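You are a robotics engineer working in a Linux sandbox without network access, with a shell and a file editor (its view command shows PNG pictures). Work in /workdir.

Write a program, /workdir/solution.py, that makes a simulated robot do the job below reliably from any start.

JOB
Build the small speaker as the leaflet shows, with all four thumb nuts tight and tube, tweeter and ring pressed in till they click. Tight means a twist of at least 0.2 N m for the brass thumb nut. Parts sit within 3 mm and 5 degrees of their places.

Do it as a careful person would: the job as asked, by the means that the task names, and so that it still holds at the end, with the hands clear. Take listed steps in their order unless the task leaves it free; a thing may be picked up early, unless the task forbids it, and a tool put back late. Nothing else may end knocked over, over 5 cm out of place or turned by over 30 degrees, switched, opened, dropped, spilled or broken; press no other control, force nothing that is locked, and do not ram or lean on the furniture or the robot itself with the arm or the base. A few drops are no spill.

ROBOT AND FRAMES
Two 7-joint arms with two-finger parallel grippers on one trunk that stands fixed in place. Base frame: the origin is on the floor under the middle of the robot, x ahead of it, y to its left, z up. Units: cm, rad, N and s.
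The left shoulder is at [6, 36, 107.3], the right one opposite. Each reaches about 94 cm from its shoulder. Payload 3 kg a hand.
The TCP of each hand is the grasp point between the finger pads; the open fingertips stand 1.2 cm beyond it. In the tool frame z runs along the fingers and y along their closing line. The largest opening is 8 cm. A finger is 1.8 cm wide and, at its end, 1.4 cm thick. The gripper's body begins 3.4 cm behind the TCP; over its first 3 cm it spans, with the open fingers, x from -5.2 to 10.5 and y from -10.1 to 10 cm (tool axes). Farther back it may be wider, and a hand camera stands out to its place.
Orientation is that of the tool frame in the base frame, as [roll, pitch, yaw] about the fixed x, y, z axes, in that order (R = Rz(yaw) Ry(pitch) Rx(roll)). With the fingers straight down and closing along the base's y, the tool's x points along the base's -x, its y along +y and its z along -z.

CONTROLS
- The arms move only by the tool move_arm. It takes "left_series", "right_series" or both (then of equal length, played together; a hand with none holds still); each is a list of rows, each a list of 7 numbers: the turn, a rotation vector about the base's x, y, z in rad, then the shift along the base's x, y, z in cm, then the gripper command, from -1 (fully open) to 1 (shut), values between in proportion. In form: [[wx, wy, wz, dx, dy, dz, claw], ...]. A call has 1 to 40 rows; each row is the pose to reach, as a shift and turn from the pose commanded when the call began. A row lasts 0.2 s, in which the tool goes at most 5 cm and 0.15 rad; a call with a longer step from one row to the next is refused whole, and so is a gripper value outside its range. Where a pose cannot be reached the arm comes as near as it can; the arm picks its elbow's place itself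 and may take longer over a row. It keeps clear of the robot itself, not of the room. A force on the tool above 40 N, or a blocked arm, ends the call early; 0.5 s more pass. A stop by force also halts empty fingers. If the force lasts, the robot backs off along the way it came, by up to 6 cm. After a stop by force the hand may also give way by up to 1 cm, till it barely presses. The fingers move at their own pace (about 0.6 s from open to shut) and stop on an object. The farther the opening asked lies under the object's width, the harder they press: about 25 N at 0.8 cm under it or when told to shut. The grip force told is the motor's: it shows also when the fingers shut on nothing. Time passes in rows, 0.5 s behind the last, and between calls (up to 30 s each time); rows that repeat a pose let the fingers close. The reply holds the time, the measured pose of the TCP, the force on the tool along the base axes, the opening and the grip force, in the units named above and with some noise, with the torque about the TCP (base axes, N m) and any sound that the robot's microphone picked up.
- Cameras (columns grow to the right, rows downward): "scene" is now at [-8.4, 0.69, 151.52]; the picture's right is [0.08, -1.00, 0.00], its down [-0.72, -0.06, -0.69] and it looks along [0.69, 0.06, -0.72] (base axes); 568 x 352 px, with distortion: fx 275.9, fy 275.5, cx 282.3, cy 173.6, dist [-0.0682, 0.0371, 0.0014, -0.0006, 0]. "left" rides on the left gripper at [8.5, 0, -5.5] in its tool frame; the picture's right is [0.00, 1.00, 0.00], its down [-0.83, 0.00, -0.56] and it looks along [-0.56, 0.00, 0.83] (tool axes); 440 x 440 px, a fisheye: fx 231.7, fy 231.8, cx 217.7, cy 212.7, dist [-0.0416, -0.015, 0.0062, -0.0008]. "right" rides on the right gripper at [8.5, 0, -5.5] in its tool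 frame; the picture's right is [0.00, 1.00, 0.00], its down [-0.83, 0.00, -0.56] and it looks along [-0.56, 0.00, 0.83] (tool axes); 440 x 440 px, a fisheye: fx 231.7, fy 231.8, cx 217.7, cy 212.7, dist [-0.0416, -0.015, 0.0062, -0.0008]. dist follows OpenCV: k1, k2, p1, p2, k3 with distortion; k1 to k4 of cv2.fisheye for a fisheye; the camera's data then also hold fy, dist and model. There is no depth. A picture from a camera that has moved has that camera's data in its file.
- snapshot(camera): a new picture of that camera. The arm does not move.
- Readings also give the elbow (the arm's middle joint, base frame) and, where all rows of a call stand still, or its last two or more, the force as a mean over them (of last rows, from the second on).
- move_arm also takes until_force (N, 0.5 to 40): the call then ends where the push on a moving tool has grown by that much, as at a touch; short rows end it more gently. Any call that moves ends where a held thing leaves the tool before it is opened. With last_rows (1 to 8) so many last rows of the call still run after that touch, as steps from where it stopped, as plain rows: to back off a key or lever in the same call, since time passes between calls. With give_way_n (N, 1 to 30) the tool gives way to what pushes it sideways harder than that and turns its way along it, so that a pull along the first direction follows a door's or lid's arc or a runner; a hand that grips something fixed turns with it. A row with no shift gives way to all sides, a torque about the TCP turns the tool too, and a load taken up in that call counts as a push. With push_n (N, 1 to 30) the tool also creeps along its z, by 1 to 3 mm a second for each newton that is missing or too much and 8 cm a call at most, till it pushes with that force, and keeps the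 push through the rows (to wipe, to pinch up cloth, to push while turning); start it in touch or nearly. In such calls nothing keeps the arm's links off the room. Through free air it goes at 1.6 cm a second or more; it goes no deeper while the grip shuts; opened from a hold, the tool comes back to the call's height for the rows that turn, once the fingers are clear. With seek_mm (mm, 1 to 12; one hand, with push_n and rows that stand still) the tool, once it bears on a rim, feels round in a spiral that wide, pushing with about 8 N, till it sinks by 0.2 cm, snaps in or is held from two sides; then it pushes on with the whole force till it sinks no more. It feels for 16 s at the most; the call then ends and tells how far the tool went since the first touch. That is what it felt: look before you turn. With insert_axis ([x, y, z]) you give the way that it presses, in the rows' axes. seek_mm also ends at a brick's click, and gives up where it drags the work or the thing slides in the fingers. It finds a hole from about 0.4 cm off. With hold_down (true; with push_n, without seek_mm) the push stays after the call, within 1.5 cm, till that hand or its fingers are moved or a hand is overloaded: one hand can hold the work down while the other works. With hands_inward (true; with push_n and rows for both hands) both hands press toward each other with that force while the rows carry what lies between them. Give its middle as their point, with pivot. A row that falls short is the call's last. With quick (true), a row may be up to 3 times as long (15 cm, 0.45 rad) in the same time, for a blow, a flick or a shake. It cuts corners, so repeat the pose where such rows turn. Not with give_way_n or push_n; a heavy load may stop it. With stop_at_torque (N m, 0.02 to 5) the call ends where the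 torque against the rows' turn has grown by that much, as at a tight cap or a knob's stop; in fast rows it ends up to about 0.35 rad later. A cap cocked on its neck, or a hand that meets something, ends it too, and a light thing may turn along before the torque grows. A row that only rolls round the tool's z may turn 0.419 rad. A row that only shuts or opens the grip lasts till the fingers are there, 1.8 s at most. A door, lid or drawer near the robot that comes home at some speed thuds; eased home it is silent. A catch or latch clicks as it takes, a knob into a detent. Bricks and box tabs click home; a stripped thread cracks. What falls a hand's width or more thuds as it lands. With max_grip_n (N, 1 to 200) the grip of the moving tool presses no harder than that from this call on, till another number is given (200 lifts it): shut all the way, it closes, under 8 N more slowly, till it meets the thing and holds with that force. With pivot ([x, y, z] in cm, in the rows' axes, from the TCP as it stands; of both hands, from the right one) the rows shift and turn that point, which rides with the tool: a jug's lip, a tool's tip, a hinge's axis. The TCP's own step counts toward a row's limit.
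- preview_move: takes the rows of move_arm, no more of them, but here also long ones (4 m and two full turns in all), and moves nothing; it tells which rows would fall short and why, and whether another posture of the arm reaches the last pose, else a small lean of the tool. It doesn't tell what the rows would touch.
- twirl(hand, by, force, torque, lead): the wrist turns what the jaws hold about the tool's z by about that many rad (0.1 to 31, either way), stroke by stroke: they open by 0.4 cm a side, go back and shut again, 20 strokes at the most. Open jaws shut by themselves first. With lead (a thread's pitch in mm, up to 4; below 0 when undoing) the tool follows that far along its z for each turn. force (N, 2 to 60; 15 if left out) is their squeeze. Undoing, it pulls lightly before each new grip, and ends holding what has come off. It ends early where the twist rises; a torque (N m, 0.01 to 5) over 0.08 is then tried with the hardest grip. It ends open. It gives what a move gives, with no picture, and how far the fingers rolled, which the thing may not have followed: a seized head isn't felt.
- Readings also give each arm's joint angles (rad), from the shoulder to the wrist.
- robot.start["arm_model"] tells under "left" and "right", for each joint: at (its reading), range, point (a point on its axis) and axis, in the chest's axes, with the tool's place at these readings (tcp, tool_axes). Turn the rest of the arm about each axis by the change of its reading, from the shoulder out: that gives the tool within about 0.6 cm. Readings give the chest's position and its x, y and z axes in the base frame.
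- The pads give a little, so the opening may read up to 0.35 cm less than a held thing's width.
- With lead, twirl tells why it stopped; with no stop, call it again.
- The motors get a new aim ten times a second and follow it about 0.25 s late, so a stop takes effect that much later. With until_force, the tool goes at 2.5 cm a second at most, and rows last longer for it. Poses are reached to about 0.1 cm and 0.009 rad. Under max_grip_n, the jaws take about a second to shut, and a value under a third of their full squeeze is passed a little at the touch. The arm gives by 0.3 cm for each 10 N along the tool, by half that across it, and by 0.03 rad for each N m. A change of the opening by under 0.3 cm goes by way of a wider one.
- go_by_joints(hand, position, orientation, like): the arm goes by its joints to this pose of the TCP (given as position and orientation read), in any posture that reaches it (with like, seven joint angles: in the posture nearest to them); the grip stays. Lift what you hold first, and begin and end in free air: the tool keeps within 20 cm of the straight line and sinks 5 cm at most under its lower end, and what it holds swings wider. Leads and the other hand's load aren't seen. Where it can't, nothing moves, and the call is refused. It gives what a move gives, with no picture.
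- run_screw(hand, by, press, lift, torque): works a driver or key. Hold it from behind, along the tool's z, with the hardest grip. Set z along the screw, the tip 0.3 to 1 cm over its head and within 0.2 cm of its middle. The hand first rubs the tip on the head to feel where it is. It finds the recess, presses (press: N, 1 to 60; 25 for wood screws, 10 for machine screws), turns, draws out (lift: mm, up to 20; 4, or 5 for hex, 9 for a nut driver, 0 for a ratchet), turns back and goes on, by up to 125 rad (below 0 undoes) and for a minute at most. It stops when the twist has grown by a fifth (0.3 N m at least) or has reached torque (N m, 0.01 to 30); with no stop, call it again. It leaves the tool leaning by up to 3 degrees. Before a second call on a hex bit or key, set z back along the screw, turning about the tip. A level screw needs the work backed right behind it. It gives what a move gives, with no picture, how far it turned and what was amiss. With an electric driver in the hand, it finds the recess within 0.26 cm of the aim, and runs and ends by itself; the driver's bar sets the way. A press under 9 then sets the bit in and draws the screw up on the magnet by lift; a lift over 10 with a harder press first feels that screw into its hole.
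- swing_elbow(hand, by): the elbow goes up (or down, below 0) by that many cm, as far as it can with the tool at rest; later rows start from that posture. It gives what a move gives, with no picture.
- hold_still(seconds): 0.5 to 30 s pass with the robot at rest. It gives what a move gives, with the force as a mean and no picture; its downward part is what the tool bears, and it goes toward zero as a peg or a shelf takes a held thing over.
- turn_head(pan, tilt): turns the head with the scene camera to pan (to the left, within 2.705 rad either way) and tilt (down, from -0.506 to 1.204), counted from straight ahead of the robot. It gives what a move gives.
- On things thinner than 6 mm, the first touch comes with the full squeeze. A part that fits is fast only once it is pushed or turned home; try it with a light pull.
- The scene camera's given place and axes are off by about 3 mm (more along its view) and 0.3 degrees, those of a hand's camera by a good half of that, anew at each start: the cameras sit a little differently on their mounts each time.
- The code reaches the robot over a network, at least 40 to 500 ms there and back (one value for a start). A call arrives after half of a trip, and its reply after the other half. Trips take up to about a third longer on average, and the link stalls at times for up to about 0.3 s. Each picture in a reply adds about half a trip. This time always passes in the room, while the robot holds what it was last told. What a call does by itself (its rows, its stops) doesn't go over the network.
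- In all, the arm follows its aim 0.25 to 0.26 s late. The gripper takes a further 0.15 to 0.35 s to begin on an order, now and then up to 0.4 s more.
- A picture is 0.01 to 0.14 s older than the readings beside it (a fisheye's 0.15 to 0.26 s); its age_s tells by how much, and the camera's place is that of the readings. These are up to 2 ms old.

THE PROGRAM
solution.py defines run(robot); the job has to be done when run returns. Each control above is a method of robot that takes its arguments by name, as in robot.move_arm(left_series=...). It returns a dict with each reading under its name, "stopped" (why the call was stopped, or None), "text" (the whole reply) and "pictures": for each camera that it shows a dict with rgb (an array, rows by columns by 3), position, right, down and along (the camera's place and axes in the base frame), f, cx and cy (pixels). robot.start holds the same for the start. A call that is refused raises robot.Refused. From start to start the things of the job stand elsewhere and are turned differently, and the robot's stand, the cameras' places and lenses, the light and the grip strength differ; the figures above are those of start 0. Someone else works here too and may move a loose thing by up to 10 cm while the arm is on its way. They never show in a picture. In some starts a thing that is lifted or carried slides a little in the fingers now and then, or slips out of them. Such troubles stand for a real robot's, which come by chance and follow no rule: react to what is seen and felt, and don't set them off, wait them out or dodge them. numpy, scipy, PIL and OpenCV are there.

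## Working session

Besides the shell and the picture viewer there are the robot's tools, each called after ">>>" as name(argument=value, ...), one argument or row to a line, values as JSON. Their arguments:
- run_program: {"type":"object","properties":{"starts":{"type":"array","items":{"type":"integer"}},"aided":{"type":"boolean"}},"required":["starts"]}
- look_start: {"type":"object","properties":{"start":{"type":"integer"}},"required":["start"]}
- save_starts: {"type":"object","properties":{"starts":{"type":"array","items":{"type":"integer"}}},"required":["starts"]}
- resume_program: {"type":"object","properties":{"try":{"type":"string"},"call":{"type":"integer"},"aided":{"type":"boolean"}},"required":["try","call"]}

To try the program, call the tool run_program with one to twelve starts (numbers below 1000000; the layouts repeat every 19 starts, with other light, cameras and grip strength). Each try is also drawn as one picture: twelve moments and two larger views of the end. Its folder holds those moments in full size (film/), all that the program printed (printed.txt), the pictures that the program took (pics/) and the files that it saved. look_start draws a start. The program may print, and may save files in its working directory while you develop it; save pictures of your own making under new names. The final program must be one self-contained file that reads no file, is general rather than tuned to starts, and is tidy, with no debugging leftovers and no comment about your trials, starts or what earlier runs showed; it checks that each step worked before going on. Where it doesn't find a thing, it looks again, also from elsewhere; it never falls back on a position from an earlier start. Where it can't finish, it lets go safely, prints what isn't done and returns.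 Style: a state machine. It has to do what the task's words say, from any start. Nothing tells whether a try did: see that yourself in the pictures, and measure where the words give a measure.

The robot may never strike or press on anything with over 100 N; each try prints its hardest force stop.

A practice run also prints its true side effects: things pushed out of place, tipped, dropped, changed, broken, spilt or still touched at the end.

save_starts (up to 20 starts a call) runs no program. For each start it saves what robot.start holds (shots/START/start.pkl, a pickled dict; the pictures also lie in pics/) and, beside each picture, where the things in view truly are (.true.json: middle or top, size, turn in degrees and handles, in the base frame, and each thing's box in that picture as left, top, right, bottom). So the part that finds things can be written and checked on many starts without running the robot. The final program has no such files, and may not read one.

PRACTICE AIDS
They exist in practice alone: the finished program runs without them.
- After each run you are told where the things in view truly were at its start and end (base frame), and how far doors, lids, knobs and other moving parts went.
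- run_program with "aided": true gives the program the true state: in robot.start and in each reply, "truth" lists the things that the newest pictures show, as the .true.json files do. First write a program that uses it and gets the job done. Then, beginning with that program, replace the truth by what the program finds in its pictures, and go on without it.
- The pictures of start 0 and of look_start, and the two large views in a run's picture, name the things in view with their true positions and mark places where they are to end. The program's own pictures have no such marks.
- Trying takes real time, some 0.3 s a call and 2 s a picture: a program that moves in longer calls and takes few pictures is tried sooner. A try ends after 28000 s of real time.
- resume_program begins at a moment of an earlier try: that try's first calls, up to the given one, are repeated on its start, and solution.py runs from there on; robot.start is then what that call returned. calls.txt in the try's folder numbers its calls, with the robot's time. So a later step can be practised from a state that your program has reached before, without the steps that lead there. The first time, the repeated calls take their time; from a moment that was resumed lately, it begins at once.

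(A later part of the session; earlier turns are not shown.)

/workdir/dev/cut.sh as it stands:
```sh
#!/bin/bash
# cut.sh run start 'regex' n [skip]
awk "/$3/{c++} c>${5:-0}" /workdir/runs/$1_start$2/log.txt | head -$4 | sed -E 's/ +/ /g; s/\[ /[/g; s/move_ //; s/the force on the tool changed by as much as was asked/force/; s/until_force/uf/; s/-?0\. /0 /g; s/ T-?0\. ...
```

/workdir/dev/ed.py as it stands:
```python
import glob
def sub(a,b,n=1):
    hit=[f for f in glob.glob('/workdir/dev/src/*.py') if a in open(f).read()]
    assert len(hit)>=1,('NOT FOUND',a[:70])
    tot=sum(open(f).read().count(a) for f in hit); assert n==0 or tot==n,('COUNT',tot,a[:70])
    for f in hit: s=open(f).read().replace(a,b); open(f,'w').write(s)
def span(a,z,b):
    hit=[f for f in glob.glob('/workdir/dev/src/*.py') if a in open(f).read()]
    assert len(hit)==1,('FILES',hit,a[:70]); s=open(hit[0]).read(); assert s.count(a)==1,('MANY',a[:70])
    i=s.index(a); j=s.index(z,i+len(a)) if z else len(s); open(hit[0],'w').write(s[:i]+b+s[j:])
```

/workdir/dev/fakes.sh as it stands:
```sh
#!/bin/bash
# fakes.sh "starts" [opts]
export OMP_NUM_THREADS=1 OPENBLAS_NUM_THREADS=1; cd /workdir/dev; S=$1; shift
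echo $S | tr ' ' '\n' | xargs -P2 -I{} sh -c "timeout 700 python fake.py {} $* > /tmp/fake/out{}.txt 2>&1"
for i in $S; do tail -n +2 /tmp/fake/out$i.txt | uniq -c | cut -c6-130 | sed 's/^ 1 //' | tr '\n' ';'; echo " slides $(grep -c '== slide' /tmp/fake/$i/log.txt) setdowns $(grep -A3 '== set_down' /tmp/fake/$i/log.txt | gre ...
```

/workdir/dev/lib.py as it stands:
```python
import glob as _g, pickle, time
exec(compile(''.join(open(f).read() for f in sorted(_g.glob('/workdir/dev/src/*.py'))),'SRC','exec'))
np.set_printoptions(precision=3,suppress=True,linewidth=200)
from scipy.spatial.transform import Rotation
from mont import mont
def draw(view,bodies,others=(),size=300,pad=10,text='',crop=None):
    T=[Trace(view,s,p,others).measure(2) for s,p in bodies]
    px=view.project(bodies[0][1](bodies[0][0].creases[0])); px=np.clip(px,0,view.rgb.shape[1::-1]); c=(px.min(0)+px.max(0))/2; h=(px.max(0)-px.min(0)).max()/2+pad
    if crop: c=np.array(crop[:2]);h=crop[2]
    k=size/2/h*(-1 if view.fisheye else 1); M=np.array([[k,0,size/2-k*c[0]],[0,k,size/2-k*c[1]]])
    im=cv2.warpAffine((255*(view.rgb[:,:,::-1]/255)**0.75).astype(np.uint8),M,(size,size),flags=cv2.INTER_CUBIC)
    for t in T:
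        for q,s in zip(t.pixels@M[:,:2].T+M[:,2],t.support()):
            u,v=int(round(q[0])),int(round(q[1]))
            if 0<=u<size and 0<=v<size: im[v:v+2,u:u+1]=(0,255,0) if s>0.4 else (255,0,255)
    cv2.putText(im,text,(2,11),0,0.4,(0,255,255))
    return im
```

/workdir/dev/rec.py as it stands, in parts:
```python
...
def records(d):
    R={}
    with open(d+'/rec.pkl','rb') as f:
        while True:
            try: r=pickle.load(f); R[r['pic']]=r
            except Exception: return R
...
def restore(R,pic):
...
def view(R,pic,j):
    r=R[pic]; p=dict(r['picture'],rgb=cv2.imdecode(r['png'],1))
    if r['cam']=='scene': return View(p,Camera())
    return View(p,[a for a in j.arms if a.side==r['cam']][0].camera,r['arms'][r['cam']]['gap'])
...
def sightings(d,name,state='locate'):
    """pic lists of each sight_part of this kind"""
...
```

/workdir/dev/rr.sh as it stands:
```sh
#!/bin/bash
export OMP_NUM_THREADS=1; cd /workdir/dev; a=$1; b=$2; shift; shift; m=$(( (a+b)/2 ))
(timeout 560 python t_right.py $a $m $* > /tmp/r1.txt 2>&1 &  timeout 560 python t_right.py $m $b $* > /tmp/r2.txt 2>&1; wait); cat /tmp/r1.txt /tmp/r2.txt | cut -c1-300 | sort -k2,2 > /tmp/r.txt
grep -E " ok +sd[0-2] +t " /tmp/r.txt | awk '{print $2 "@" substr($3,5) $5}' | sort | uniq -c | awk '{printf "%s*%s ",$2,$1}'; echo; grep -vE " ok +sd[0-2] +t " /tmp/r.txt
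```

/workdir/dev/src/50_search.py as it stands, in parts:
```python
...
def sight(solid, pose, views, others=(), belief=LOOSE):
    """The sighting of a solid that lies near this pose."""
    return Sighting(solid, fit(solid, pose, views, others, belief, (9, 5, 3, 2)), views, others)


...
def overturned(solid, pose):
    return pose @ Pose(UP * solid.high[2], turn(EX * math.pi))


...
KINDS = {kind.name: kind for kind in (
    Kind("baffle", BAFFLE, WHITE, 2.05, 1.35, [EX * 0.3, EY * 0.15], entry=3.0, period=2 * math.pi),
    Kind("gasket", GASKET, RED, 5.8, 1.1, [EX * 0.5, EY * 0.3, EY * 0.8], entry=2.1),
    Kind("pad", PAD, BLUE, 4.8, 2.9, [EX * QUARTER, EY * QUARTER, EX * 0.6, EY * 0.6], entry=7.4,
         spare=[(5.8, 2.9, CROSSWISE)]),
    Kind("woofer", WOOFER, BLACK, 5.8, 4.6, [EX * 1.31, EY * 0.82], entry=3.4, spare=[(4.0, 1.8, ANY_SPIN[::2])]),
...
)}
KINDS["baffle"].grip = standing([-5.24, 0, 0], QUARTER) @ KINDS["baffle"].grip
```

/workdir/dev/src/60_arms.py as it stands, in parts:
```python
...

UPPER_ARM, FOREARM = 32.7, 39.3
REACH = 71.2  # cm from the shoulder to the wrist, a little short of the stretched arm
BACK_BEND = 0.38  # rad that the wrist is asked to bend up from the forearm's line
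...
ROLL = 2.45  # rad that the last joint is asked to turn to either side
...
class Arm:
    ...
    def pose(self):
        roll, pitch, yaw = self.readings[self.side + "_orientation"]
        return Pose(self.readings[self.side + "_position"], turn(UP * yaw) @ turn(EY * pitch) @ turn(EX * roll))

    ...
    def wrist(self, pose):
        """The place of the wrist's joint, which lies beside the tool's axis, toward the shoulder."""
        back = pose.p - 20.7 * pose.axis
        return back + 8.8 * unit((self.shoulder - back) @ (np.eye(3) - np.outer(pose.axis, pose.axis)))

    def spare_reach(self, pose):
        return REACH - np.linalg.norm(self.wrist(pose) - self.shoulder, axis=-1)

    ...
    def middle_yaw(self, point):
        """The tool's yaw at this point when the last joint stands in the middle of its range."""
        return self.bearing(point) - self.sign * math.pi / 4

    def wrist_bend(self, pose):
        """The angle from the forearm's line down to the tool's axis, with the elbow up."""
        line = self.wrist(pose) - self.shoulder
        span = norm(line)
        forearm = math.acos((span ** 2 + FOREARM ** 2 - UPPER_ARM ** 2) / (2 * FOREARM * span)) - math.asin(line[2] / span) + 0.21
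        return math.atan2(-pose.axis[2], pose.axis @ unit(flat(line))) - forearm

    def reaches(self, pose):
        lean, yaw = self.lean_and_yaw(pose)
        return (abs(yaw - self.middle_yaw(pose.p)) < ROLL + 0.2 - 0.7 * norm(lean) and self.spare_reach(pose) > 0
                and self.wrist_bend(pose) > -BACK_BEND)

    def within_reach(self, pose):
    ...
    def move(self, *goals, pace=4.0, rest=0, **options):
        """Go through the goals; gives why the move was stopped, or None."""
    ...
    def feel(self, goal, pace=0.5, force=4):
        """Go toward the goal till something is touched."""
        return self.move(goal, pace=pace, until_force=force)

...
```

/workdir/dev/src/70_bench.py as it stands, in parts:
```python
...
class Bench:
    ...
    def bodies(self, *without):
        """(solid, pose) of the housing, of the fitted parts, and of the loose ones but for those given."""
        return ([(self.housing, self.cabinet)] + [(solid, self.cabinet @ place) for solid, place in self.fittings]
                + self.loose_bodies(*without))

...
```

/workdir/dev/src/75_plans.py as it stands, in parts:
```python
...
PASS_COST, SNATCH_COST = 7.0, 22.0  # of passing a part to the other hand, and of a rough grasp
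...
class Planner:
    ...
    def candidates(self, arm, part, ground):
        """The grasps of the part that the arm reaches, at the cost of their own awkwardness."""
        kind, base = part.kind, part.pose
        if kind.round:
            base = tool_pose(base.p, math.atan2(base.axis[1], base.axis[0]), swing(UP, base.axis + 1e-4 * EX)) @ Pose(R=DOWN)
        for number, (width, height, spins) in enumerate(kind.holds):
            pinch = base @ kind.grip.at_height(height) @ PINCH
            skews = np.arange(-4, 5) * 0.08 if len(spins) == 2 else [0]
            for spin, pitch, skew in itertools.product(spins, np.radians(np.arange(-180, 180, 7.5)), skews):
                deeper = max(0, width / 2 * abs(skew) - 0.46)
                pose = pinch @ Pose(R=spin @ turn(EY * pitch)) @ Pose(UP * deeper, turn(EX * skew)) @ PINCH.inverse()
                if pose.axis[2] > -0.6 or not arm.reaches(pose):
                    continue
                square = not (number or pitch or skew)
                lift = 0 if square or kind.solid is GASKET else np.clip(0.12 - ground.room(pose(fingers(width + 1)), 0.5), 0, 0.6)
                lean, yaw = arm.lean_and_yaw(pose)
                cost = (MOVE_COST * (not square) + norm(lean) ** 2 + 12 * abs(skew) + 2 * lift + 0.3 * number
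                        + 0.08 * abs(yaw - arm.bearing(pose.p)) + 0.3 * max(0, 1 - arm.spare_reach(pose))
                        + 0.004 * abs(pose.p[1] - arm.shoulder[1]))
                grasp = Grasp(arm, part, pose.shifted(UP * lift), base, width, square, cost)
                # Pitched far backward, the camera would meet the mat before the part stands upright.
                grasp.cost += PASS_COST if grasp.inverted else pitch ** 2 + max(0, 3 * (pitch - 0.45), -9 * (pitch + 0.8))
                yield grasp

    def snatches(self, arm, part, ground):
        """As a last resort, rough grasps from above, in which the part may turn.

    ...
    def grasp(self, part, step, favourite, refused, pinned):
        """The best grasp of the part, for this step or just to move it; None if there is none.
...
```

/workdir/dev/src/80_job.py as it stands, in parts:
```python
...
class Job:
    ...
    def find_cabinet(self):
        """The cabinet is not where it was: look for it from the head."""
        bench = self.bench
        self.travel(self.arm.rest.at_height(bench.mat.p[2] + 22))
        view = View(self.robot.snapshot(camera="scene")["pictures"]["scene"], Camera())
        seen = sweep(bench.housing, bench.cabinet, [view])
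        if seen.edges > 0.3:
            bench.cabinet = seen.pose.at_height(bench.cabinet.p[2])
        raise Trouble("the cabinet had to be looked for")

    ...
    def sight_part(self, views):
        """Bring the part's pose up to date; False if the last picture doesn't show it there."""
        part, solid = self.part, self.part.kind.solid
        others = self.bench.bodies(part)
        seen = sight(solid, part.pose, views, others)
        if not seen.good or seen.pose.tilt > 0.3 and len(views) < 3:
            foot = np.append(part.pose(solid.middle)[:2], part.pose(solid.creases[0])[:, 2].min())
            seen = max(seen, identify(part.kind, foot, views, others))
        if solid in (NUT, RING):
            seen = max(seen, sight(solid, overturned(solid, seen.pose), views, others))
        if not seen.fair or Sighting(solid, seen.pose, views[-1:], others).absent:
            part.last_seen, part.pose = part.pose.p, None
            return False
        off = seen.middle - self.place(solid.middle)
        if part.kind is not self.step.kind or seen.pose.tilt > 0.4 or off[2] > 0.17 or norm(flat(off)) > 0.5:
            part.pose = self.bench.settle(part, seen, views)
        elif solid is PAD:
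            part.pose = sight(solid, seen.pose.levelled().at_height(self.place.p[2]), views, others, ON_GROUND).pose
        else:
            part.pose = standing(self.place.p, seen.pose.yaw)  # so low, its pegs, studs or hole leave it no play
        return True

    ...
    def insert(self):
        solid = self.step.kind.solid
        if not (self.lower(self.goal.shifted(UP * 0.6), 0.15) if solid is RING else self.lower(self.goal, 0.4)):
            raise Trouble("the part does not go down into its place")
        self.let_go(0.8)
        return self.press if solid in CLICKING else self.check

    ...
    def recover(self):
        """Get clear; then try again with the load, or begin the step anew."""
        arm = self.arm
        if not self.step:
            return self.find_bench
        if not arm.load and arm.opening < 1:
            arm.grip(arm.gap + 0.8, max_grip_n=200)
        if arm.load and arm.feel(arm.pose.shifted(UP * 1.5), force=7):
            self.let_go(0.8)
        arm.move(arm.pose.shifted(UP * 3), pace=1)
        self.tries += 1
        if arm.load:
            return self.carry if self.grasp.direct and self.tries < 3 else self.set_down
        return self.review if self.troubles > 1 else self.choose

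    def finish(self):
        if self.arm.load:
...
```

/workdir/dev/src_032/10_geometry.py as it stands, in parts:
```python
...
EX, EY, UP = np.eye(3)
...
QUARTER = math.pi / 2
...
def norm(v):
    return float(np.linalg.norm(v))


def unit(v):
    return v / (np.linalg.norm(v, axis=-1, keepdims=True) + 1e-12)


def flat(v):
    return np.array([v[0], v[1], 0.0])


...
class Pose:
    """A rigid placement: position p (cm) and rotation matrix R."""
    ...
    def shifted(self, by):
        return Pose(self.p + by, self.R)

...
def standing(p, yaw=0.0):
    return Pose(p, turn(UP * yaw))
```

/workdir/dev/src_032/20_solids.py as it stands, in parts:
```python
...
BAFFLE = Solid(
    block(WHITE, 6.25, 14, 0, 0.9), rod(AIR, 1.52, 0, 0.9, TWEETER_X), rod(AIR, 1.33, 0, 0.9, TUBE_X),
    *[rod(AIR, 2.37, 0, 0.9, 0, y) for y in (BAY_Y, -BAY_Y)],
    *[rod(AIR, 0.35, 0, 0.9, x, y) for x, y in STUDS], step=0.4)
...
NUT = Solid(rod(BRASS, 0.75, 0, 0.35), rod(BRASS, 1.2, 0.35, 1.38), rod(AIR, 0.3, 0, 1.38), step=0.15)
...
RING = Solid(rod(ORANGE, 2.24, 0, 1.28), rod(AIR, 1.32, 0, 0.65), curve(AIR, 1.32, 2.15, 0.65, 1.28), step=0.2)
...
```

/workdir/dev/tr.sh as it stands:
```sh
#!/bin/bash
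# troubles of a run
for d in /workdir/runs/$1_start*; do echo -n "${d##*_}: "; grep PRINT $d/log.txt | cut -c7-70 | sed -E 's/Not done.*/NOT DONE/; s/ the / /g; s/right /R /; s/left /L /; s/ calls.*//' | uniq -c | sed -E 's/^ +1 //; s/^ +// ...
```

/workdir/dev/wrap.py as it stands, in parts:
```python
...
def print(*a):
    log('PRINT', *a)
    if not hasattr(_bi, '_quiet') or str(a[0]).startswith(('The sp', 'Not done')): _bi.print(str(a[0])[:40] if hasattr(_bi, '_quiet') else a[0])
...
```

>>> run_program(
  starts=[313,305,5002,9,1,13,2,11],
  aided=true,
)

```text
start 313: the program ran to its end; ended at 1130 s after 600 calls; force stops 0; side effects: none; picture: runs/036_start313/film.png
truly, at the start (base frame, cm): open speaker cabinet middle [71.5, -7.7, 79.3], turned -90.0 degrees; crossover board middle [57.9, 22.9, 74.7], turned 95.0 degrees; speaker baffle middle [54.0, -7.7, 74.9], turned -90.0 degrees; damping pad middle [48.5, 11.6, 75.0], turned 159.0 degrees; fibre gasket middle [72.5, 24.8, 74.6], turned -90.0 degrees; small woofer middle [82.3, 22.8, 76.0], turned 179.0 degrees; damping pad middle [61.8, -27.6, 75.0], turned 19.0 degrees; fibre gasket middle [72.5, -40.2, 74.6], turned -90.0 degrees; small woofer middle [76.7, -31.0, 76.0], turned -109.0 degrees; brass thumb nut middle [63.7, 34.6, 73.7], turned 30.0 degrees; brass thumb nut middle [52.8, 34.7, 73.7], turned 131.0 degrees; brass thumb nut middle [59.2, -39.4, 74.5], turned 80.0 degrees; brass thumb nut middle [48.0, -31.4, 74.5], turned 149.0 degrees; dome tweeter middle [63.4, -49.6, 74.8], turned 15.0 degrees; waveguide ring middle [47.8, -42.0, 74.4], turned -84.0 degrees; bass tube middle [60.8, 12.6, 76.0], turned 147.0 degrees
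truly, at the end (base frame, cm): open speaker cabinet middle [67.6, -3.0, 79.3], turned -95.0 degrees; crossover board middle [67.6, -3.0, 76.3], turned 85.0 degrees; speaker baffle middle [67.6, -3.0, 82.2], turned -95.0 degrees; fibre gasket middle [68.4, 5.5, 82.8], turned -95.0 degrees; small woofer middle [68.4, 5.5, 81.8], turned -95.0 degrees; fibre gasket middle [66.8, -11.5, 82.8], turned -95.0 degrees; small woofer middle [66.8, -11.5, 81.8], turned -94.0 degrees; brass thumb nut middle [63.7, 34.6, 73.7], turned 30.0 degrees; brass thumb nut middle [52.8, 34.7, 73.7], turned 131.0 degrees; brass thumb nut middle [59.2, -39.4, 74.5], turned 80.0 degrees; brass thumb nut middle [48.0, -31.4, 74.5], turned 149.0 degrees; dome tweeter middle [70.0, -3.2, 83.0], turned -12.0 degrees; waveguide ring middle [70.0, -3.2, 84.3], turned -114.0 degrees; bass tube middle [64.7, -2.7, 81.4], turned 23.0 degrees
The speaker is built.

start 305: the program ran to its end; ended at 1087 s after 501 calls; force stops 0; side effects: speaker woofer1 on the floor; picture: runs/036_start305/film.png
truly, at the start (base frame, cm): open speaker cabinet middle [81.5, -7.7, 79.3], turned -90.0 degrees; crossover board middle [59.9, 33.4, 74.4], turned -29.0 degrees; speaker baffle middle [64.0, -7.7, 74.9], turned -90.0 degrees; damping pad middle [72.2, 23.6, 75.0], turned -90.0 degrees; fibre gasket middle [82.5, 24.8, 74.6], turned -90.0 degrees; small woofer middle [86.5, 14.7, 76.0], turned -106.0 degrees; damping pad middle [71.7, -29.1, 75.0], turned -139.0 degrees; fibre gasket middle [82.5, -40.2, 74.6], turned -90.0 degrees; small woofer middle [86.5, -30.5, 76.0], turned 75.0 degrees; brass thumb nut middle [54.9, -0.6, 73.7], turned -7.0 degrees; brass thumb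 nut middle [74.1, 31.7, 74.2], turned 6.0 degrees; brass thumb nut middle [74.0, -50.3, 73.7], turned 54.0 degrees; brass thumb nut middle [58.2, -44.5, 74.5], turned 67.0 degrees; dome tweeter middle [61.1, -51.0, 74.8], turned -14.0 degrees; waveguide ring middle [72.8, -39.3, 74.4], turned -91.0 degrees; bass tube middle [86.0, 34.2, 75.2], turned -87.0 degrees
truly, at the end (base frame, cm): open speaker cabinet middle [76.4, -5.9, 79.3], turned -91.0 degrees; crossover board middle [76.4, -5.9, 76.3], turned -91.0 degrees; speaker baffle middle [76.3, -5.8, 82.2], turned -91.0 degrees; fibre gasket middle [76.5, 2.7, 82.8], turned -91.0 degrees; small woofer middle [76.5, 2.7, 81.8], turned -91.0 degrees; fibre gasket middle [76.1, -14.3, 82.8], turned -91.0 degrees; small woofer middle [88.5, -56.2, 2.5], turned -10.0 degrees; brass thumb nut middle [54.9, -0.6, 73.7], turned -7.0 degrees; brass thumb nut middle [74.1, 31.7, 74.2], turned 6.0 degrees; brass thumb nut middle [74.0, -50.3, 73.7], turned 54.0 degrees; brass thumb nut middle [58.2, -44.5, 74.5], turned 67.0 degrees; dome tweeter middle [61.1, -51.0, 74.8], turned -14.0 degrees; waveguide ring middle [72.8, -39.3, 74.4], turned -91.0 degrees; bass tube middle [86.0, 34.2, 75.2], turned -87.0 degrees
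truly, parts that move: cooler speed button slides from 0 (shut) to 1 (open) mm: -0 at the start, -0 to -0 on the way, -0 at the end
Not done: right woofer, tube, tweeter, r

start 5002: the program ran to its end; ended at 1194 s after 630 calls; force stops 0; side effects: speaker tweeter on the floor; picture: runs/036_start5002/film.png
truly, at the start (base frame, cm): open speaker cabinet middle [80.6, -4.5, 79.3], turned -89.0 degrees; crossover board middle [63.6, 39.9, 73.9], turned -160.0 degrees; speaker baffle middle [63.1, -4.6, 74.9], turned -89.0 degrees; damping pad middle [69.4, 14.4, 75.0], turned 168.0 degrees; fibre gasket middle [81.3, 28.0, 74.6], turned -89.0 degrees; small woofer middle [81.9, 17.0, 76.0], turned -86.0 degrees; damping pad middle [72.0, -40.4, 75.0], turned -10.0 degrees; fibre gasket middle [81.9, -37.0, 74.6], turned -89.0 degrees; small woofer middle [79.8, -26.3, 76.0], turned -175.0 degrees; brass thumb nut middle [76.0, 34.5, 74.0], turned 30.0 degrees; brass thumb nut middle [55.9, 22.9, 74.5], turned 18.0 degrees; brass thumb nut middle [55.2, -37.2, 74.1], turned 84.0 degrees; brass thumb nut middle [73.6, -33.5, 74.5], turned -75.0 degrees; dome tweeter middle [57.6, -22.8, 75.6], turned -102.0 degrees; waveguide ring middle [66.5, -27.3, 74.4], turned -114.0 degrees; bass tube middle [81.9, 38.8, 74.6], turned -164.0 degrees
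truly, at the end (base frame, cm): open speaker cabinet middle [76.2, -18.3, 79.3], turned -86.0 degrees; speaker baffle middle [76.2, -18.4, 82.2], turned -87.0 degrees; fibre gasket middle [75.6, -9.9, 82.8], turned -87.0 degrees; small woofer middle [75.7, -9.9, 81.8], turned -86.0 degrees; damping pad middle [76.9, -26.8, 76.2], turned -86.0 degrees; fibre gasket middle [76.7, -26.8, 82.8], turned -87.0 degrees; small woofer middle [76.6, -26.9, 81.8], turned -86.0 degrees; brass thumb nut middle [76.0, 34.5, 74.0], turned 30.0 degrees; brass thumb nut middle [55.9, 22.9, 74.5], turned 18.0 degrees; brass thumb nut middle [55.2, -37.2, 74.1], turned 84.0 degrees; dome tweeter middle [41.9, -23.0, 1.8], turned -50.0 degrees; waveguide ring middle [66.5, -27.3, 74.4], turned -114.0 degrees; bass tube middle [73.3, -18.5, 81.4], turned -32.0 degrees; grey work board middle [73.6, -4.6, 73.7], turned -89.0 degrees
Not done: tweeter, ring

start 9: the program ran to its end; ended at 1031 s after 463 calls; force stops 0; side effects: none; picture: runs/036_start9/film.png
truly, at the start (base frame, cm): open speaker cabinet middle [71.5, -7.7, 79.3], turned -90.0 degrees; crossover board middle [57.9, 22.9, 74.7], turned 95.0 degrees; speaker baffle middle [54.0, -7.7, 74.9], turned -90.0 degrees; damping pad middle [48.5, 11.6, 75.0], turned 159.0 degrees; fibre gasket middle [72.5, 24.8, 74.6], turned -90.0 degrees; small woofer middle [82.3, 22.8, 76.0], turned 179.0 degrees; damping pad middle [61.8, -27.6, 75.0], turned 19.0 degrees; fibre gasket middle [72.5, -40.2, 74.6], turned -90.0 degrees; small woofer middle [76.7, -31.0, 76.0], turned -109.0 degrees; brass thumb nut middle [63.7, 34.6, 73.7], turned 30.0 degrees; brass thumb nut middle [52.8, 34.7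, 73.7], turned 131.0 degrees; brass thumb nut middle [59.2, -39.4, 74.5], turned 80.0 degrees; brass thumb nut middle [48.0, -31.4, 74.5], turned 149.0 degrees; dome tweeter middle [63.4, -49.6, 74.8], turned 15.0 degrees; waveguide ring middle [47.8, -42.0, 74.4], turned -84.0 degrees; bass tube middle [60.8, 12.6, 76.0], turned 147.0 degrees
truly, at the end (base frame, cm): open speaker cabinet middle [66.8, -13.6, 79.3], turned -89.0 degrees; speaker baffle middle [66.7, -13.6, 82.2], turned -89.0 degrees; fibre gasket middle [66.5, -5.2, 82.8], turned 91.0 degrees; small woofer middle [60.3, 20.6, 76.0], turned 70.0 degrees; fibre gasket middle [66.9, -22.1, 82.8], turned -89.0 degrees; small woofer middle [54.1, -35.2, 76.0], turned -90.0 degrees; brass thumb nut middle [63.7, 34.6, 73.7], turned 30.0 degrees; brass thumb nut middle [52.8, 34.7, 73.7], turned 131.0 degrees; brass thumb nut middle [59.2, -39.4, 74.5], turned 80.0 degrees; brass thumb nut middle [48.0, -31.4, 74.5], turned 149.0 degrees; dome tweeter middle [63.4, -49.6, 74.8], turned 15.0 degrees; waveguide ring middle [47.8, -42.0, 74.4], turned -84.0 degrees; bass tube middle [60.4, 6.6, 75.4], turned 8.0 degrees
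Not done: left woofer, right woofer, tub

start 1: the program ran to its end; ended at 1911 s after 862 calls; force stops 0; side effects: none; picture: runs/036_start1/film.png
truly, at the start (base frame, cm): open speaker cabinet middle [81.5, -7.7, 79.3], turned -90.0 degrees; crossover board middle [59.9, 33.4, 74.4], turned -29.0 degrees; speaker baffle middle [64.0, -7.7, 74.9], turned -90.0 degrees; damping pad middle [72.2, 23.6, 75.0], turned -90.0 degrees; fibre gasket middle [82.5, 24.8, 74.6], turned -90.0 degrees; small woofer middle [86.5, 14.7, 76.0], turned -106.0 degrees; damping pad middle [71.7, -29.1, 75.0], turned -139.0 degrees; fibre gasket middle [82.5, -40.2, 74.6], turned -90.0 degrees; small woofer middle [86.5, -30.5, 76.0], turned 75.0 degrees; brass thumb nut middle [54.9, -0.6, 73.7], turned -7.0 degrees; brass thumb nut middle [74.2, 31.7, 74.2], turned 6.0 degrees; brass thumb nut middle [73.9, -50.3, 73.7], turned 54.0 degrees; brass thumb nut middle [58.2, -44.5, 74.5], turned 67.0 degrees; dome tweeter middle [61.1, -51.0, 74.8], turned -14.0 degrees; waveguide ring middle [72.8, -39.3, 74.4], turned -91.0 degrees; bass tube middle [86.0, 34.1, 75.2], turned -87.0 degrees
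truly, at the end (base frame, cm): open speaker cabinet middle [76.3, -10.1, 79.3], turned -89.0 degrees; speaker baffle middle [76.3, -10.1, 82.2], turned 91.0 degrees; fibre gasket middle [76.2, -1.6, 82.8], turned -89.0 degrees; small woofer middle [76.1, -1.6, 81.8], turned 91.0 degrees; small woofer middle [76.4, -18.7, 81.8], turned 91.0 degrees; brass thumb nut middle [54.9, -0.6, 73.7], turned -7.0 degrees; brass thumb nut middle [74.2, 31.7, 74.2], turned 6.0 degrees; brass thumb nut middle [73.9, -50.3, 73.7], turned 54.0 degrees; brass thumb nut middle [58.2, -44.5, 74.5], turned 67.0 degrees; dome tweeter middle [61.1, -51.0, 74.8], turned -14.0 degrees; waveguide ring middle [72.8, -39.3, 74.4], turned -91.0 degrees; bass tube middle [74.0, -10.2, 81.3], turned -24.0 degrees
Not done: tube, tweeter, ring

start 13: the program ran to its end; ended at 1316 s after 665 calls; force stops 0; side effects: none; picture: runs/036_start13/film.png
truly, at the start (base frame, cm): open speaker cabinet middle [76.5, 2.3, 79.3], turned -90.0 degrees; crossover board middle [60.3, 31.5, 74.7], turned -75.0 degrees; speaker baffle middle [59.0, 2.3, 74.9], turned -90.0 degrees; damping pad middle [62.8, 22.8, 75.0], turned 143.0 degrees; fibre gasket middle [77.5, 34.8, 74.6], turned -90.0 degrees; small woofer middle [81.1, 24.1, 76.0], turned 99.0 degrees; damping pad middle [53.9, -38.7, 74.7], turned 32.0 degrees; fibre gasket middle [77.5, -30.2, 74.6], turned -90.0 degrees; small woofer middle [78.0, -19.2, 76.0], turned -93.0 degrees; brass thumb nut middle [71.5, 28.0, 74.5], turned 2.0 degrees; brass thumb nut middle [62.1, 41.3, 74.0], turned 8.0 degrees; brass thumb nut middle [83.8, -38.8, 73.7], turned 0.0 degrees; brass thumb nut middle [88.9, -26.7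, 74.2], turned 97.0 degrees; dome tweeter middle [65.5, -37.8, 75.1], turned -68.0 degrees; waveguide ring middle [65.5, -24.2, 74.4], turned -35.0 degrees; bass tube middle [54.2, 43.9, 75.2], turned 162.0 degrees
truly, at the end (base frame, cm): open speaker cabinet middle [71.3, 4.9, 79.3], turned -88.0 degrees; crossover board middle [71.2, 4.9, 76.3], turned -88.0 degrees; speaker baffle middle [71.3, 4.9, 82.2], turned -88.0 degrees; fibre gasket middle [70.9, 13.5, 82.8], turned -89.0 degrees; small woofer middle [70.9, 13.5, 81.8], turned -89.0 degrees; fibre gasket middle [71.6, -3.6, 82.8], turned -88.0 degrees; small woofer middle [71.6, -3.6, 81.8], turned -88.0 degrees; brass thumb nut middle [71.5, 28.0, 74.5], turned 2.0 degrees; brass thumb nut middle [60.5, 44.2, 73.7], turned -1.0 degrees; brass thumb nut middle [83.8, -38.8, 73.7], turned 0.0 degrees; brass thumb nut middle [88.9, -26.7, 74.2], turned 97.0 degrees; dome tweeter middle [73.7, 5.0, 83.0], turned 46.0 degrees; waveguide ring middle [73.7, 5.0, 84.3], turned -28.0 degrees; bass tube middle [68.4, 4.8, 81.4], turned -135.0 degrees
The speaker is built.

start 2: the program ran to its end; ended at 1386 s after 675 calls; force stops 0; side effects: speaker tweeter on the floor; picture: runs/036_start2/film.png
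truly, at the start (base frame, cm): open speaker cabinet middle [81.5, 7.3, 79.3], turned -90.0 degrees; crossover board middle [58.9, 46.6, 74.5], turned 121.0 degrees; speaker baffle middle [64.0, 7.3, 74.9], turned -90.0 degrees; damping pad middle [71.4, 32.3, 75.0], turned 179.0 degrees; fibre gasket middle [82.5, 39.8, 74.6], turned -90.0 degrees; small woofer middle [83.0, 28.8, 76.0], turned -87.0 degrees; damping pad middle [72.9, -12.5, 75.0], turned -72.0 degrees; fibre gasket middle [82.5, -25.2, 74.6], turned -90.0 degrees; small woofer middle [83.0, -14.2, 76.0], turned -93.0 degrees; brass thumb nut middle [60.4, 39.5, 74.5], turned 133.0 degrees; brass thumb nut middle [69.5, 25.4, 74.5], turned 150.0 degrees; brass thumb nut middle [55.1, -30.7, 73.7], turned -101.0 degrees; brass thumb nut middle [60.7, -34.8, 73.7], turned 28.0 degrees; dome tweeter middle [69.5, -34.6, 74.8], turned 103.0 degrees; waveguide ring middle [70.8, -24.6, 74.4], turned -46.0 degrees; bass tube middle [68.9, 48.7, 75.2], turned 139.0 degrees
truly, at the end (base frame, cm): open speaker cabinet middle [78.2, 17.8, 79.3], turned -90.0 degrees; crossover board middle [78.2, 17.9, 76.3], turned 90.0 degrees; speaker baffle middle [78.1, 17.9, 82.2], turned -90.0 degrees; fibre gasket middle [78.1, 26.3, 82.8], turned -90.0 degrees; small woofer middle [78.1, 26.3, 81.8], turned -90.0 degrees; fibre gasket middle [78.0, 9.4, 82.8], turned -90.0 degrees; small woofer middle [78.0, 9.3, 81.8], turned -90.0 degrees; brass thumb nut middle [60.4, 39.5, 74.5], turned 133.0 degrees; brass thumb nut middle [69.7, 25.1, 74.5], turned -178.0 degrees; brass thumb nut middle [55.1, -30.7, 73.7], turned -101.0 degrees; brass thumb nut middle [60.7, -34.8, 73.7], turned 28.0 degrees; dome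 tweeter middle [49.4, 37.8, 2.1], turned 153.0 degrees; waveguide ring middle [70.8, -24.6, 74.4], turned -46.0 degrees; bass tube middle [75.2, 17.9, 81.4], turned 136.0 degrees
Not done: tweeter, ring

start 11: the program ran to its end; ended at 1496 s after 658 calls; force stops 0; side effects: speaker tweeter on the floor; picture: runs/036_start11/film.png
truly, at the start (base frame, cm): open speaker cabinet middle [71.5, -7.7, 79.3], turned -90.0 degrees; crossover board middle [55.5, 30.5, 74.7], turned 145.0 degrees; speaker baffle middle [54.0, -7.7, 74.9], turned -90.0 degrees; damping pad middle [58.6, 17.1, 75.0], turned -170.0 degrees; fibre gasket middle [72.5, 24.8, 74.6], turned -90.0 degrees; small woofer middle [74.9, 15.6, 76.0], turned -118.0 degrees; damping pad middle [60.0, -29.2, 75.0], turned -86.0 degrees; fibre gasket middle [72.5, -40.2, 74.6], turned -90.0 degrees; small woofer middle [69.5, -30.3, 76.0], turned -5.0 degrees; brass thumb nut middle [66.3, 35.2, 73.7], turned -128.0 degrees; brass thumb nut middle [51.9, 21.1, 74.5], turned 73.0 degrees; brass thumb nut middle [45.4, -25.4, 73.9], turned 173.0 degrees; brass thumb nut middle [49.0, -36.8, 74.5], turned -10.0 degrees; dome tweeter middle [46.3, -49.1, 74.8], turned -5.0 degrees; waveguide ring middle [58.3, -44.0, 74.4], turned 140.0 degrees; bass tube middle [47.1, 27.9, 76.0], turned -94.0 degrees
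truly, at the end (base frame, cm): open speaker cabinet middle [66.7, -1.8, 79.3], turned -93.0 degrees; crossover board middle [66.8, -1.8, 76.3], turned 87.0 degrees; speaker baffle middle [66.7, -1.7, 82.2], turned -93.0 degrees; fibre gasket middle [67.1, 6.8, 82.8], turned -93.0 degrees; small woofer middle [67.1, 6.8, 81.8], turned -93.0 degrees; fibre gasket middle [66.3, -10.2, 82.8], turned -93.0 degrees; small woofer middle [66.3, -10.2, 81.8], turned -93.0 degrees; brass thumb nut middle [66.3, 35.2, 73.7], turned -128.0 degrees; brass thumb nut middle [51.9, 21.1, 74.5], turned 73.0 degrees; brass thumb nut middle [45.4, -25.4, 73.9], turned 173.0 degrees; brass thumb nut middle [49.0, -36.8, 74.5], turned -10.0 degrees; dome tweeter middle [32.4, 7.6, 1.8], turned 55.0 degrees; waveguide ring middle [58.3, -44.0, 74.4], turned 140.0 degrees; bass tube middle [63.8, -1.6, 81.4], turned 168.0 degrees
Not done: tweeter, ring
```

```bash
cd /workdir; dev/tr.sh 036 | sed 's/is not where it was/gone/g; s/FORCED/F/g'; for s in 313 305 5002 9 1 13 2 11; do echo -n "$s: "; grep -E "FORCED|sight True (woofer|tube|tweeter|ring)|== hand_over|HEARD thud" runs/036_start$s/log.txt | sed -E 's/.*FORCED (.)[a-z]* (..).*/|\1\2/; s/.* tilt([0-9]+)[0-9.]* ERR.*/\1/; s/.* tilt([0-9]+)[0-9.]*$/\1?/; s/.*hand_over.*/HO/; s/.*thud.*/thud/' | tr '\n' ' '; echo; done; grep -h FOLLOWED runs/036_*/log.txt | sed -E 's/ +/ /g' | cut -c1-130
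```

```text
start1: baffle: baffle slipped out of fingers;F side woofer;2 L woofer: woofer slipped out of fingers;F edge woofer;L woofer: woofer slipped out of fingers;F side woofer;F edge woofer;R woofer: woofer gone;R woofer: woofer slipped out of fingers;tube: tube slipped out of fingers;tube: part does not go down into its place;tube: no click was heard;tube: part does not go down into its place;7 tube: no click was heard;NOT DONE;t 1911; slides 4 setdowns 11 nudges 0 seeks 8 
start11: R pad: pad gone;F side woofer;F edge woofer;F side woofer;F edge woofer;F edge tube;F edge tweeter;3 tweeter: a tweeter is nowhere to be seen;tweeter: tweeter gone;tweeter: a tweeter is nowhere to be seen;NOT DONE;t 1495; slides 5 setdowns 8 nudges 0 seeks 0 thud snap thud, thud 
start13: F side woofer;F edge woofer;F side woofer;F edge woofer;F edge tube;F edge tweeter;tweeter: other hand did not get hold of tweeter;F edge ring;The speaker is built.;t 1316; slides 10 setdowns 9 nudges 0 seeks 0 snap thud snap snap 
start2: F side woofer;F edge woofer;F side woofer;F edge woofer;F edge tube;F edge tweeter;3 tweeter: a tweeter is nowhere to be seen;tweeter: tweeter gone;tweeter: a tweeter is nowhere to be seen;NOT DONE;t 1386; slides 11 setdowns 7 nudges 0 seeks 1 thud snap thud 
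start305: F side woofer;F edge woofer;2 L woofer: woofer slipped out of fingers;F side woofer;4 R woofer: a woofer is nowhere to be seen;NOT DONE;t 1087; slides 6 setdowns 5 nudges 0 seeks 0 thud, thud 
start313: F side woofer;F edge woofer;L woofer: tube gone;F side woofer;R woofer: woofer gone;F edge woofer;F edge tube;F edge tweeter;F edge ring;The speaker is built.;t 1130; slides 7 setdowns 8 nudges 0 seeks 0 thud snap snap snap 
start5002: F side woofer;L woofer: woofer gone;F edge woofer;F side woofer;F edge woofer;F edge tube;F edge tweeter;tweeter: a tweeter is nowhere to be seen;tweeter: tweeter gone;8 tweeter: arm fell short of its goal;NOT DONE;t 1194; slides 6 setdowns 11 nudges 0 seeks 0 thud snap thud 
start9: 2 L gasket: gasket slipped out of fingers;F side woofer;L woofer: other hand did not get hold of woofer;L woofer: woofer gone;L woofer: other hand did not get hold of woofer;L woofer: woofer gone;L woofer: other hand did not get hold of woofer;L woofer: woofer gone;L woofer: other hand did not get hold of woofer;L woofer: woofer gone;L woofer: other hand did not get hold of woofer;L woofer: woofer gone;L woofer: other hand did not get hold of woofer;L woofer: woofer slipped out of fingers;NOT DONE;t 1031; slides 3 setdowns 6 nudges 0 seeks 0 
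313: 0 |swo 76 0 |ewo 76 0 0 |swo 76 75 0 |ewo 76 0 81 0 |etu thud 81 0 0 |etw 0 0 |eri 180 HO 0 
305: 0 0 |swo 75 0 |ewo 0 76 75 0 0 0 |swo thud 
5002: 0 0 |swo 76 0 |ewo 76 0 0 |swo 75 76 76 67 63 0 |ewo 76 0 82 0 |etu thud 80 0 0 |etw thud 
9: 0 0 |swo 179 179 HO 178 HO 178 HO 178 HO 178 HO 178 HO 
1: 0 0 |swo 76 75 76 0 |ewo 76 0 0 0 0 |swo 76 0 |ewo 180 HO 180 HO 0 0 0 0 0 0 0 0 0 12 1 1 0 2 0 0 
13: 0 |swo 172 HO 0 |ewo 71 0 0 |swo 76 0 |ewo 75 0 0 |etu 80 0 60 0 |etw thud 150 HO 145 144 HO 0 0 |eri 180 HO 0 
2: 0 0 |swo 39 |ewo 76 0 0 |swo 76 0 |ewo 65 0 0 |etu thud 86 0 0 0 |etw thud 
11: 0 0 0 |swo 76 0 |ewo 180 HO 0 0 |swo 75 0 |ewo 76 0 1 |etu thud 81 81 0 0 |etw thud 
 follow cpu 0.1 FOLLOWED nut [61.86 40.88 73.42] yaw91 tilt32.5 -> [61.68 39.97 74.14] yaw92 tilt35.3
 follow cpu 0.6 FOLLOWED nut [61.68 39.97 74.14] yaw92 tilt35.3 -> [60.73 44.25 73.12] yaw0 tilt4.4
 follow cpu 0.6 FOLLOWED tube [60.93 12.48 73.7 ] yaw-150 tilt2.2 -> [61.44 8.52 75.05] yaw-118 tilt82.0
```

```bash
cd /workdir && W=150 dev/cut.sh 036 1 'baffle slipped' 60 | grep -E "sight|load|grasp|PRINT|part |== (search|review|slide)| pic " | tr '\n' ';' | sed -E 's/; [0-9]+ pic ([0-9]+) [a-z]+/ p\1/g' | tr ';' '\n' | head -12; echo -----; W=170 dev/cut.sh 036 9 '== hand_over' 18; echo -----;  W=170 dev/cut.sh 036 11 '== hand_over' 14; echo ----; grep -B8 -A14 -m1 "fell short" runs/036_start5002/log.txt | sed -E 's/ +/ /g; s/\[ /[/g' | cut -c1-330
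```

```text
PRINT baffle: the baffle slipped out of the fingers
== search [baffle] t342 cpu50 p42 p43
 part baffle None
== search [baffle] t352 cpu56 p44 p45 p46 p47 p48 p49
 part baffle [66.67 -7.04 78.29] yaw179 tilt37.2
 grasp right [70.03 -7.08 82.53] lean,yaw -0.0 -0.65 1.56 open 3.1 direct True cost 0.88 baffle p50 p51
 sight True baffle [66.61 -7.08 78.35] yaw179 tilt38.3 ERR [0.03 0.02 0.01] tilt 38 dyaw 0
 grasp right [69.88 -7.11 82.66] lean,yaw -0.0 -0.67 1.56 open 3.1 direct True cost 0.70 baffle p52 p53
 load baffle [77.05 -5.11 85.64] yaw-1 tilt0.3 ERR [0.05 -0.01 -0.01] tilt 1 dyaw 0 held [-0.03 5.13 1.38] [0 0 -1.] p54
-----
== hand_over [left woofer] t548 cpu48
 266 t552 l[19][-1.55 0.35 0.33 -5.18 -15.93 20.67 1. ] -> [54.03 0.09 97.96] F[-0.1 -0.3 -3.1] gap5.76/36 j7 -0.35 sp32 
 267 pic 71 left
 load woofer [54.03 3. 97.97] yaw-0 tilt90.1 ERR [0.03 -0.01 0.07] tilt 89 dyaw 1 held [0 -0.01 -2.91] [0 0 1.]
 268 t556 r[12][1.57 0 0 11.98 31.39 -10.04 -0.9 ] -> [54.12 -8.49 97.79] F[0.7 0.1 -0.1] gap7.64/0 j7 -1.06 sp8 
 269 t560 r[14][0 0 0 0 6.99 0.03 -0.9 ] uf=4 -> [54.24 -2.28 97.86] F[-1.1 0.1 0.4] gap7.64/0 j7 -1.07 sp10 STOP stopped in row 14 (right hand): force (hand on the other
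 270 t562 r[1][0 0 0 0 0 0 -1.] -> [54.2 -2.29 97.96] F[0 -0.1 -0.7] gap7.97/0 j7 -1.07 sp10 
 271 t564 r[8][0 0 0 0.17 -7.02 -0.02 -1. ] -> [54.39 -9.41 98.05] F[-0.4 0 0.6] gap7.97/0 j7 -1.06 sp9 
 272 t567 r[12][-1.57 0.01 0 -12.21 -30.7 10.05 -1. ] -> [42.07 -40.13 108. ] F[0.7 0.2 -0.5] gap7.97/0 j7 -0.29 sp6 
PRINT left woofer: the other hand did not get hold of the woofer
== recover [left woofer] t567 cpu48
 273 t569 l[3][0 0 0 0.08 0.16 1.47 1. ] uf=7 -> [54.14 0.27 99.4 ] F[0.1 0.9 -2.1] gap5.76/36 j7 -0.33 sp32 
 274 t570 l[3][0 0 0 0.05 0.1 2.94 1. ] -> [54.23 0.48 102.4 ] F[-0.6 -0.5 -2.3] gap5.76/36 j7 -0.28 sp32 
== set_down [left woofer] t570 cpu48
 275 pic 72 left
 load woofer [54.23 3.39 102.41] yaw-0 tilt90.1 ERR [0.03 -0.02 0.01] tilt 89 dyaw -0 held [0 -0.01 -2.91] [0 0 1.]
 276 t577 l[17][1.69 0.76 -0.57 3.91 17.09 -17.75 1. ] -> [58.11 17.45 84.68] F[0.4 0.2 -3.5] gap5.76/35 j7 0.69 sp9 
 277 t579 l[8][0 0 0 0 0 -4. 1.] uf=4 -> [58.05 17.46 80.56] F[0.3 -0.2 -3.2] gap5.76/36 j7 0.69 sp9 
-----
== hand_over [left woofer] t604 cpu68
 295 t611 l[27][-1.26 1.13 1.13 -20.8 -13.05 18.16 1. ] -> [54. 0.01 97.96] F[-0.6 0.1 -2.6] gap4.19/21 j7 -0.18 sp31 
 296 pic 82 left
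 load woofer [53.89 0.43 97.93] yaw-135 tilt89.9 ERR [-0.03 0.02 -0.07] tilt 90 dyaw -45 held [0.11 0.03 -0.42] [-0.03 0 1. ]
 297 t617 r[23][1.18 1.22 -1.19 12.36 28.85 -10.18 -0.9 ] -> [54.25 -11.21 97.88] F[-0.6 -0.3 -0.2] gap7.58/0 j7 0.54 sp6 
 298 t621 r[15][0 0 0 -0.22 7.02 0.02 -0.9 ] uf=4 -> [54.04 -4.07 97.87] F[-1.7 -0.2 -0.2] gap7.58/0 j7 0.53 sp7 
 299 t622 r[1][0 0 0 0 0 0 1.] -> [54.02 -4.09 97.85] F[0.3 -0.9 -0.4] T-0.09 gap5.78/21 j7 0.53 sp7 
 300 t624 l[1][0 0 0 0 0 0 -0.35] -> [54.05 0.03 97.93] F[0.4 0.1 -0.7] gap5.37/0 j7 -0.18 sp31 
 301 t627 l[8][0 0 0 0.05 7.03 -0.08 -0.35] -> [54.06 6.97 97.91] F[-0.5 0.5 -0.5] gap5.37/0 j7 -0.39 sp32 
 302 t630 l[12][1.57 0 0 -12.05 32.98 10.08 -0.35] -> [42.01 40.19 108.05] F[0.5 -0.6 0 ] gap5.37/0 j7 0.35 sp17 
== set_down [left woofer] t630 cpu68
 303 pic 83 right
 load woofer [53.98 0.39 97.81] yaw-101 tilt89.7 ERR [-0.04 -0.02 -0.08] tilt 90 dyaw -12 held [-0.01 0.03 4.51] [0 0 -1.]
 304 t638 r[28][-0.88 -1.59 1.56 0.04 7.9 -13.97 1. ] -> [54.13 3.77 84.09] F[-0.3 0.2 -0.1] gap5.78/21 j7 0.02 sp4 
----
== choose [tweeter] t1165 cpu189
 grasp right [41.89 20.44 76.22] lean,yaw -0.47 -0.01 1.6 open 6.4 direct False cost 3.64 tweeter
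== locate [tweeter] t1165 cpu189
 618 t1178 move_ l[17][0. -0. -0.5 -36.35 33.04 12.17 -1. ] -> [42.07 39.82 107.62] F[-0.9 -0.2 0.2] T0.00 gap7.99/0 j7 0.34 sp17 
 619 t1180 go_by hand=left position=[42.07, 39.82, 107.62] orientation=[-3.142, -0.002, -3.138] like=[-0.1, -0.6, 0.0, 2.6, 0.0, 1.1, -0.1] -> [42.06 39.82 107.65] F[0.2 -0.4 -0.7] T0.04 gap7.99/0 j7 -0.10 sp0 
 620 t1185 move_ r[23][0. 0. 0.7 1.44 61.06 -23.9 -1. ] -> [43.39 21.13 84.13] F[-0.5 -0.2 -0.4] T0.02 gap7.97/0 j7 0.65 sp11 
 621 pic 165 right
 622 t1188 move_ r[14][-0.44 0.2 0.88 -1.58 0.49 -3.14 -1. ] -> [42.22 21.44 82.05] F[0.9 0. -0.2] T0.02 gap7.97/0 j7 0.01 sp7 
PRINT tweeter: the arm fell short of its goal
== recover [tweeter] t1188 cpu189
 623 t1188 move_ r[3][0. 0. 0. 0. 0. 3. -1.] -> [42.23 21.44 82.06] F[0. 0. 0.3] T-0.01 gap7.97/0 j7 0.01 sp7 
PRINT tweeter: the arm fell short of its goal
== recover [tweeter] t1188 cpu189
 624 t1189 move_ r[3][0. 0. 0. 0. 0. 3. -1.] -> [42.23 21.43 82.06] F[-0.8 -0.7 0.2] T0.00 gap7.97/0 j7 0.01 sp7 
PRINT tweeter: the arm fell short of its goal
== recover [tweeter] t1189 cpu189
 625 t1190 move_ r[3][0. 0. 0. 0. 0. 3. -1.] -> [42.23 21.44 82.06] F[0.7 -0.6 0.9] T-0.04 gap7.97/0 j7 0.01 sp7 
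PRINT tweeter: the arm fell short of its goal
== recover [tweeter] t1190 cpu189
 626 t1191 move_ r[3][0. 0. 0. 0. 0. 3. -1.] -> [42.23 21.43 82.05] F[-0.1 -0.2 -0.2] T0.03 gap7.97/0 j7 0.01 sp7 
PRINT tweeter: the arm fell short of its goal
== recover [tweeter] t1191 cpu189
 627 t1191 move_ r[3][0. 0. 0. 0. 0. 3. -1.] -> [42.23 21.44 82.06] F[0.1 0.1 -0.9] T0.02 gap7.97/0 j7 0.01 sp7 
```

```bash
cd /workdir/dev && export OMP_NUM_THREADS=1 && python - <<'EOF'
from ed import *
sub('''        if solid in (NUT, RING):
            seen = max(seen, sight(solid, overturned(solid, seen.pose), views, others))
''','''        if solid in LOOK_ALIKE:
            seen = max(seen, sight(solid, seen.pose @ LOOK_ALIKE[solid], views, others))
''')
sub('''KINDS["baffle"].grip = standing([-5.24, 0, 0], QUARTER) @ KINDS["baffle"].grip
''','''KINDS["baffle"].grip = standing([-5.24, 0, 0], QUARTER) @ KINDS["baffle"].grip
# Turns after which a part looks nearly the same.
LOOK_ALIKE = {NUT: overturned(NUT, Pose()), RING: overturned(RING, Pose()), BAFFLE: standing([0, 0, 0], math.pi)}
''')
sub('''                # Pitched far backward, the camera would meet the mat before the part stands upright.
                grasp.cost += PASS_COST if grasp.inverted else pitch ** 2 + max(0, 3 * (pitch - 0.45), -9 * (pitch + 0.8))
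                yield grasp
''','''                # Pitched far backward, the camera would meet the mat before the part stands upright.
                grasp.cost += PASS_COST if grasp.inverted else pitch ** 2 + max(0, 3 * (pitch - 0.45), -9 * (pitch + 0.8))
                bars_other_hand = grasp.inverted and not number and not kind.round
                if not bars_other_hand:
                    yield grasp
''')
sub('''        return (abs(yaw - self.middle_yaw(pose.p)) < ROLL + 0.2 - 0.7 * norm(lean) and self.spare_reach(pose) > 0
                and self.wrist_bend(pose) > -BACK_BEND)
''','''        from_other_hand = norm(flat(pose.p - HAND_LENGTH * pose.axis - self.rest.p * [1, -1, 1]))
        return (abs(yaw - self.middle_yaw(pose.p)) < ROLL + 0.2 - 0.7 * norm(lean) and self.spare_reach(pose) > 0
                and self.wrist_bend(pose) > -BACK_BEND and from_other_hand > 22)
''')
sub("back = pose.p - 20.7 * pose.axis","back = pose.p - HAND_LENGTH * pose.axis")
sub("UPPER_ARM, FOREARM = 32.7, 39.3","UPPER_ARM, FOREARM, HAND_LENGTH = 32.7, 39.3, 20.7")
sub('''        arm.move(arm.pose.shifted(UP * 3), pace=1)
        self.tries += 1
''','''        try:
            arm.move(arm.pose.shifted(UP * 3), pace=1)
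        except Trouble:
            arm.feel(arm.pose.shifted(6 * unit(arm.rest.p - arm.pose.p)))
            raise
        self.tries += 1
''')
EOF
cat > /tmp/b.py <<'EOF'
import sys; sys.path.insert(0,'/workdir/dev')
from rec import *
import glob
for d in sorted(glob.glob('/workdir/runs/03[156]_*'))[::2]+['/workdir/runs/036_start1']:
    R=records(d)
    for pics in sightings(d,'baffle'):
        j=restore(R,pics[-1]); vs=[view(R,k,j) for k in pics]; O=j.bench.bodies(j.part); s=sight(BAFFLE,j.part.pose,vs,O); q=sight(BAFFLE,s.pose@LOOK_ALIKE[BAFFLE],vs,O); j.sight_part(vs)
        print('%.0f:%.0f/%.0f->%.0f'%(math.degrees(s.pose.yaw),s.score,q.score,math.degrees(j.part.pose.yaw)),end='  ')
EOF
python /tmp/b.py
```

```text
-0:367/323->-0  -0:364/321->-0  0:355/309->0  -0:364/321->-0  0:350/310->0  -0:366/319->-0  -0:369/324->-0  0:359/316->0  -0:391/348->-0  -0:358/315->-0  -0:368/326->-0  1:394/351->1  -0:359/315->-0  179:320/360->-1  -0:372/325->-0  -0:373/324->-0  0:395/350->0  -0:359/315->-0  179:320/360->-1  
```

```bash
cd /workdir && export OMP_NUM_THREADS=1; time dev/fakes.sh "1 11 14 12"; FLIP=1 dev/rr.sh 100 108 woofer board
```

```text
The speaker is built.;t 1105 calls 572 pics 113 cpu 125 mem 252;1 warn [] loose []; slides 4 setdowns board gasket woofer woofer nut tube 
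The speaker is built.;t 912 calls 470 pics 90 cpu 69 mem 254;11 warn [] loose []; slides 0 setdowns woofer woofer nut 
The speaker is built.;t 949 calls 487 pics 94 cpu 70 mem 254;14 warn [] loose []; slides 3 setdowns nut tube 
The speaker is built.;t 982 calls 508 pics 99 cpu 77 mem 254;12 warn [] loose []; slides 3 setdowns pad woofer nut 
board@180sd1*3 woofer@180sd1*4 
107 board tilt180 ok  sd3   t 159
real	3m23.446s
user	5m35.201s
sys	0m6.171s
```

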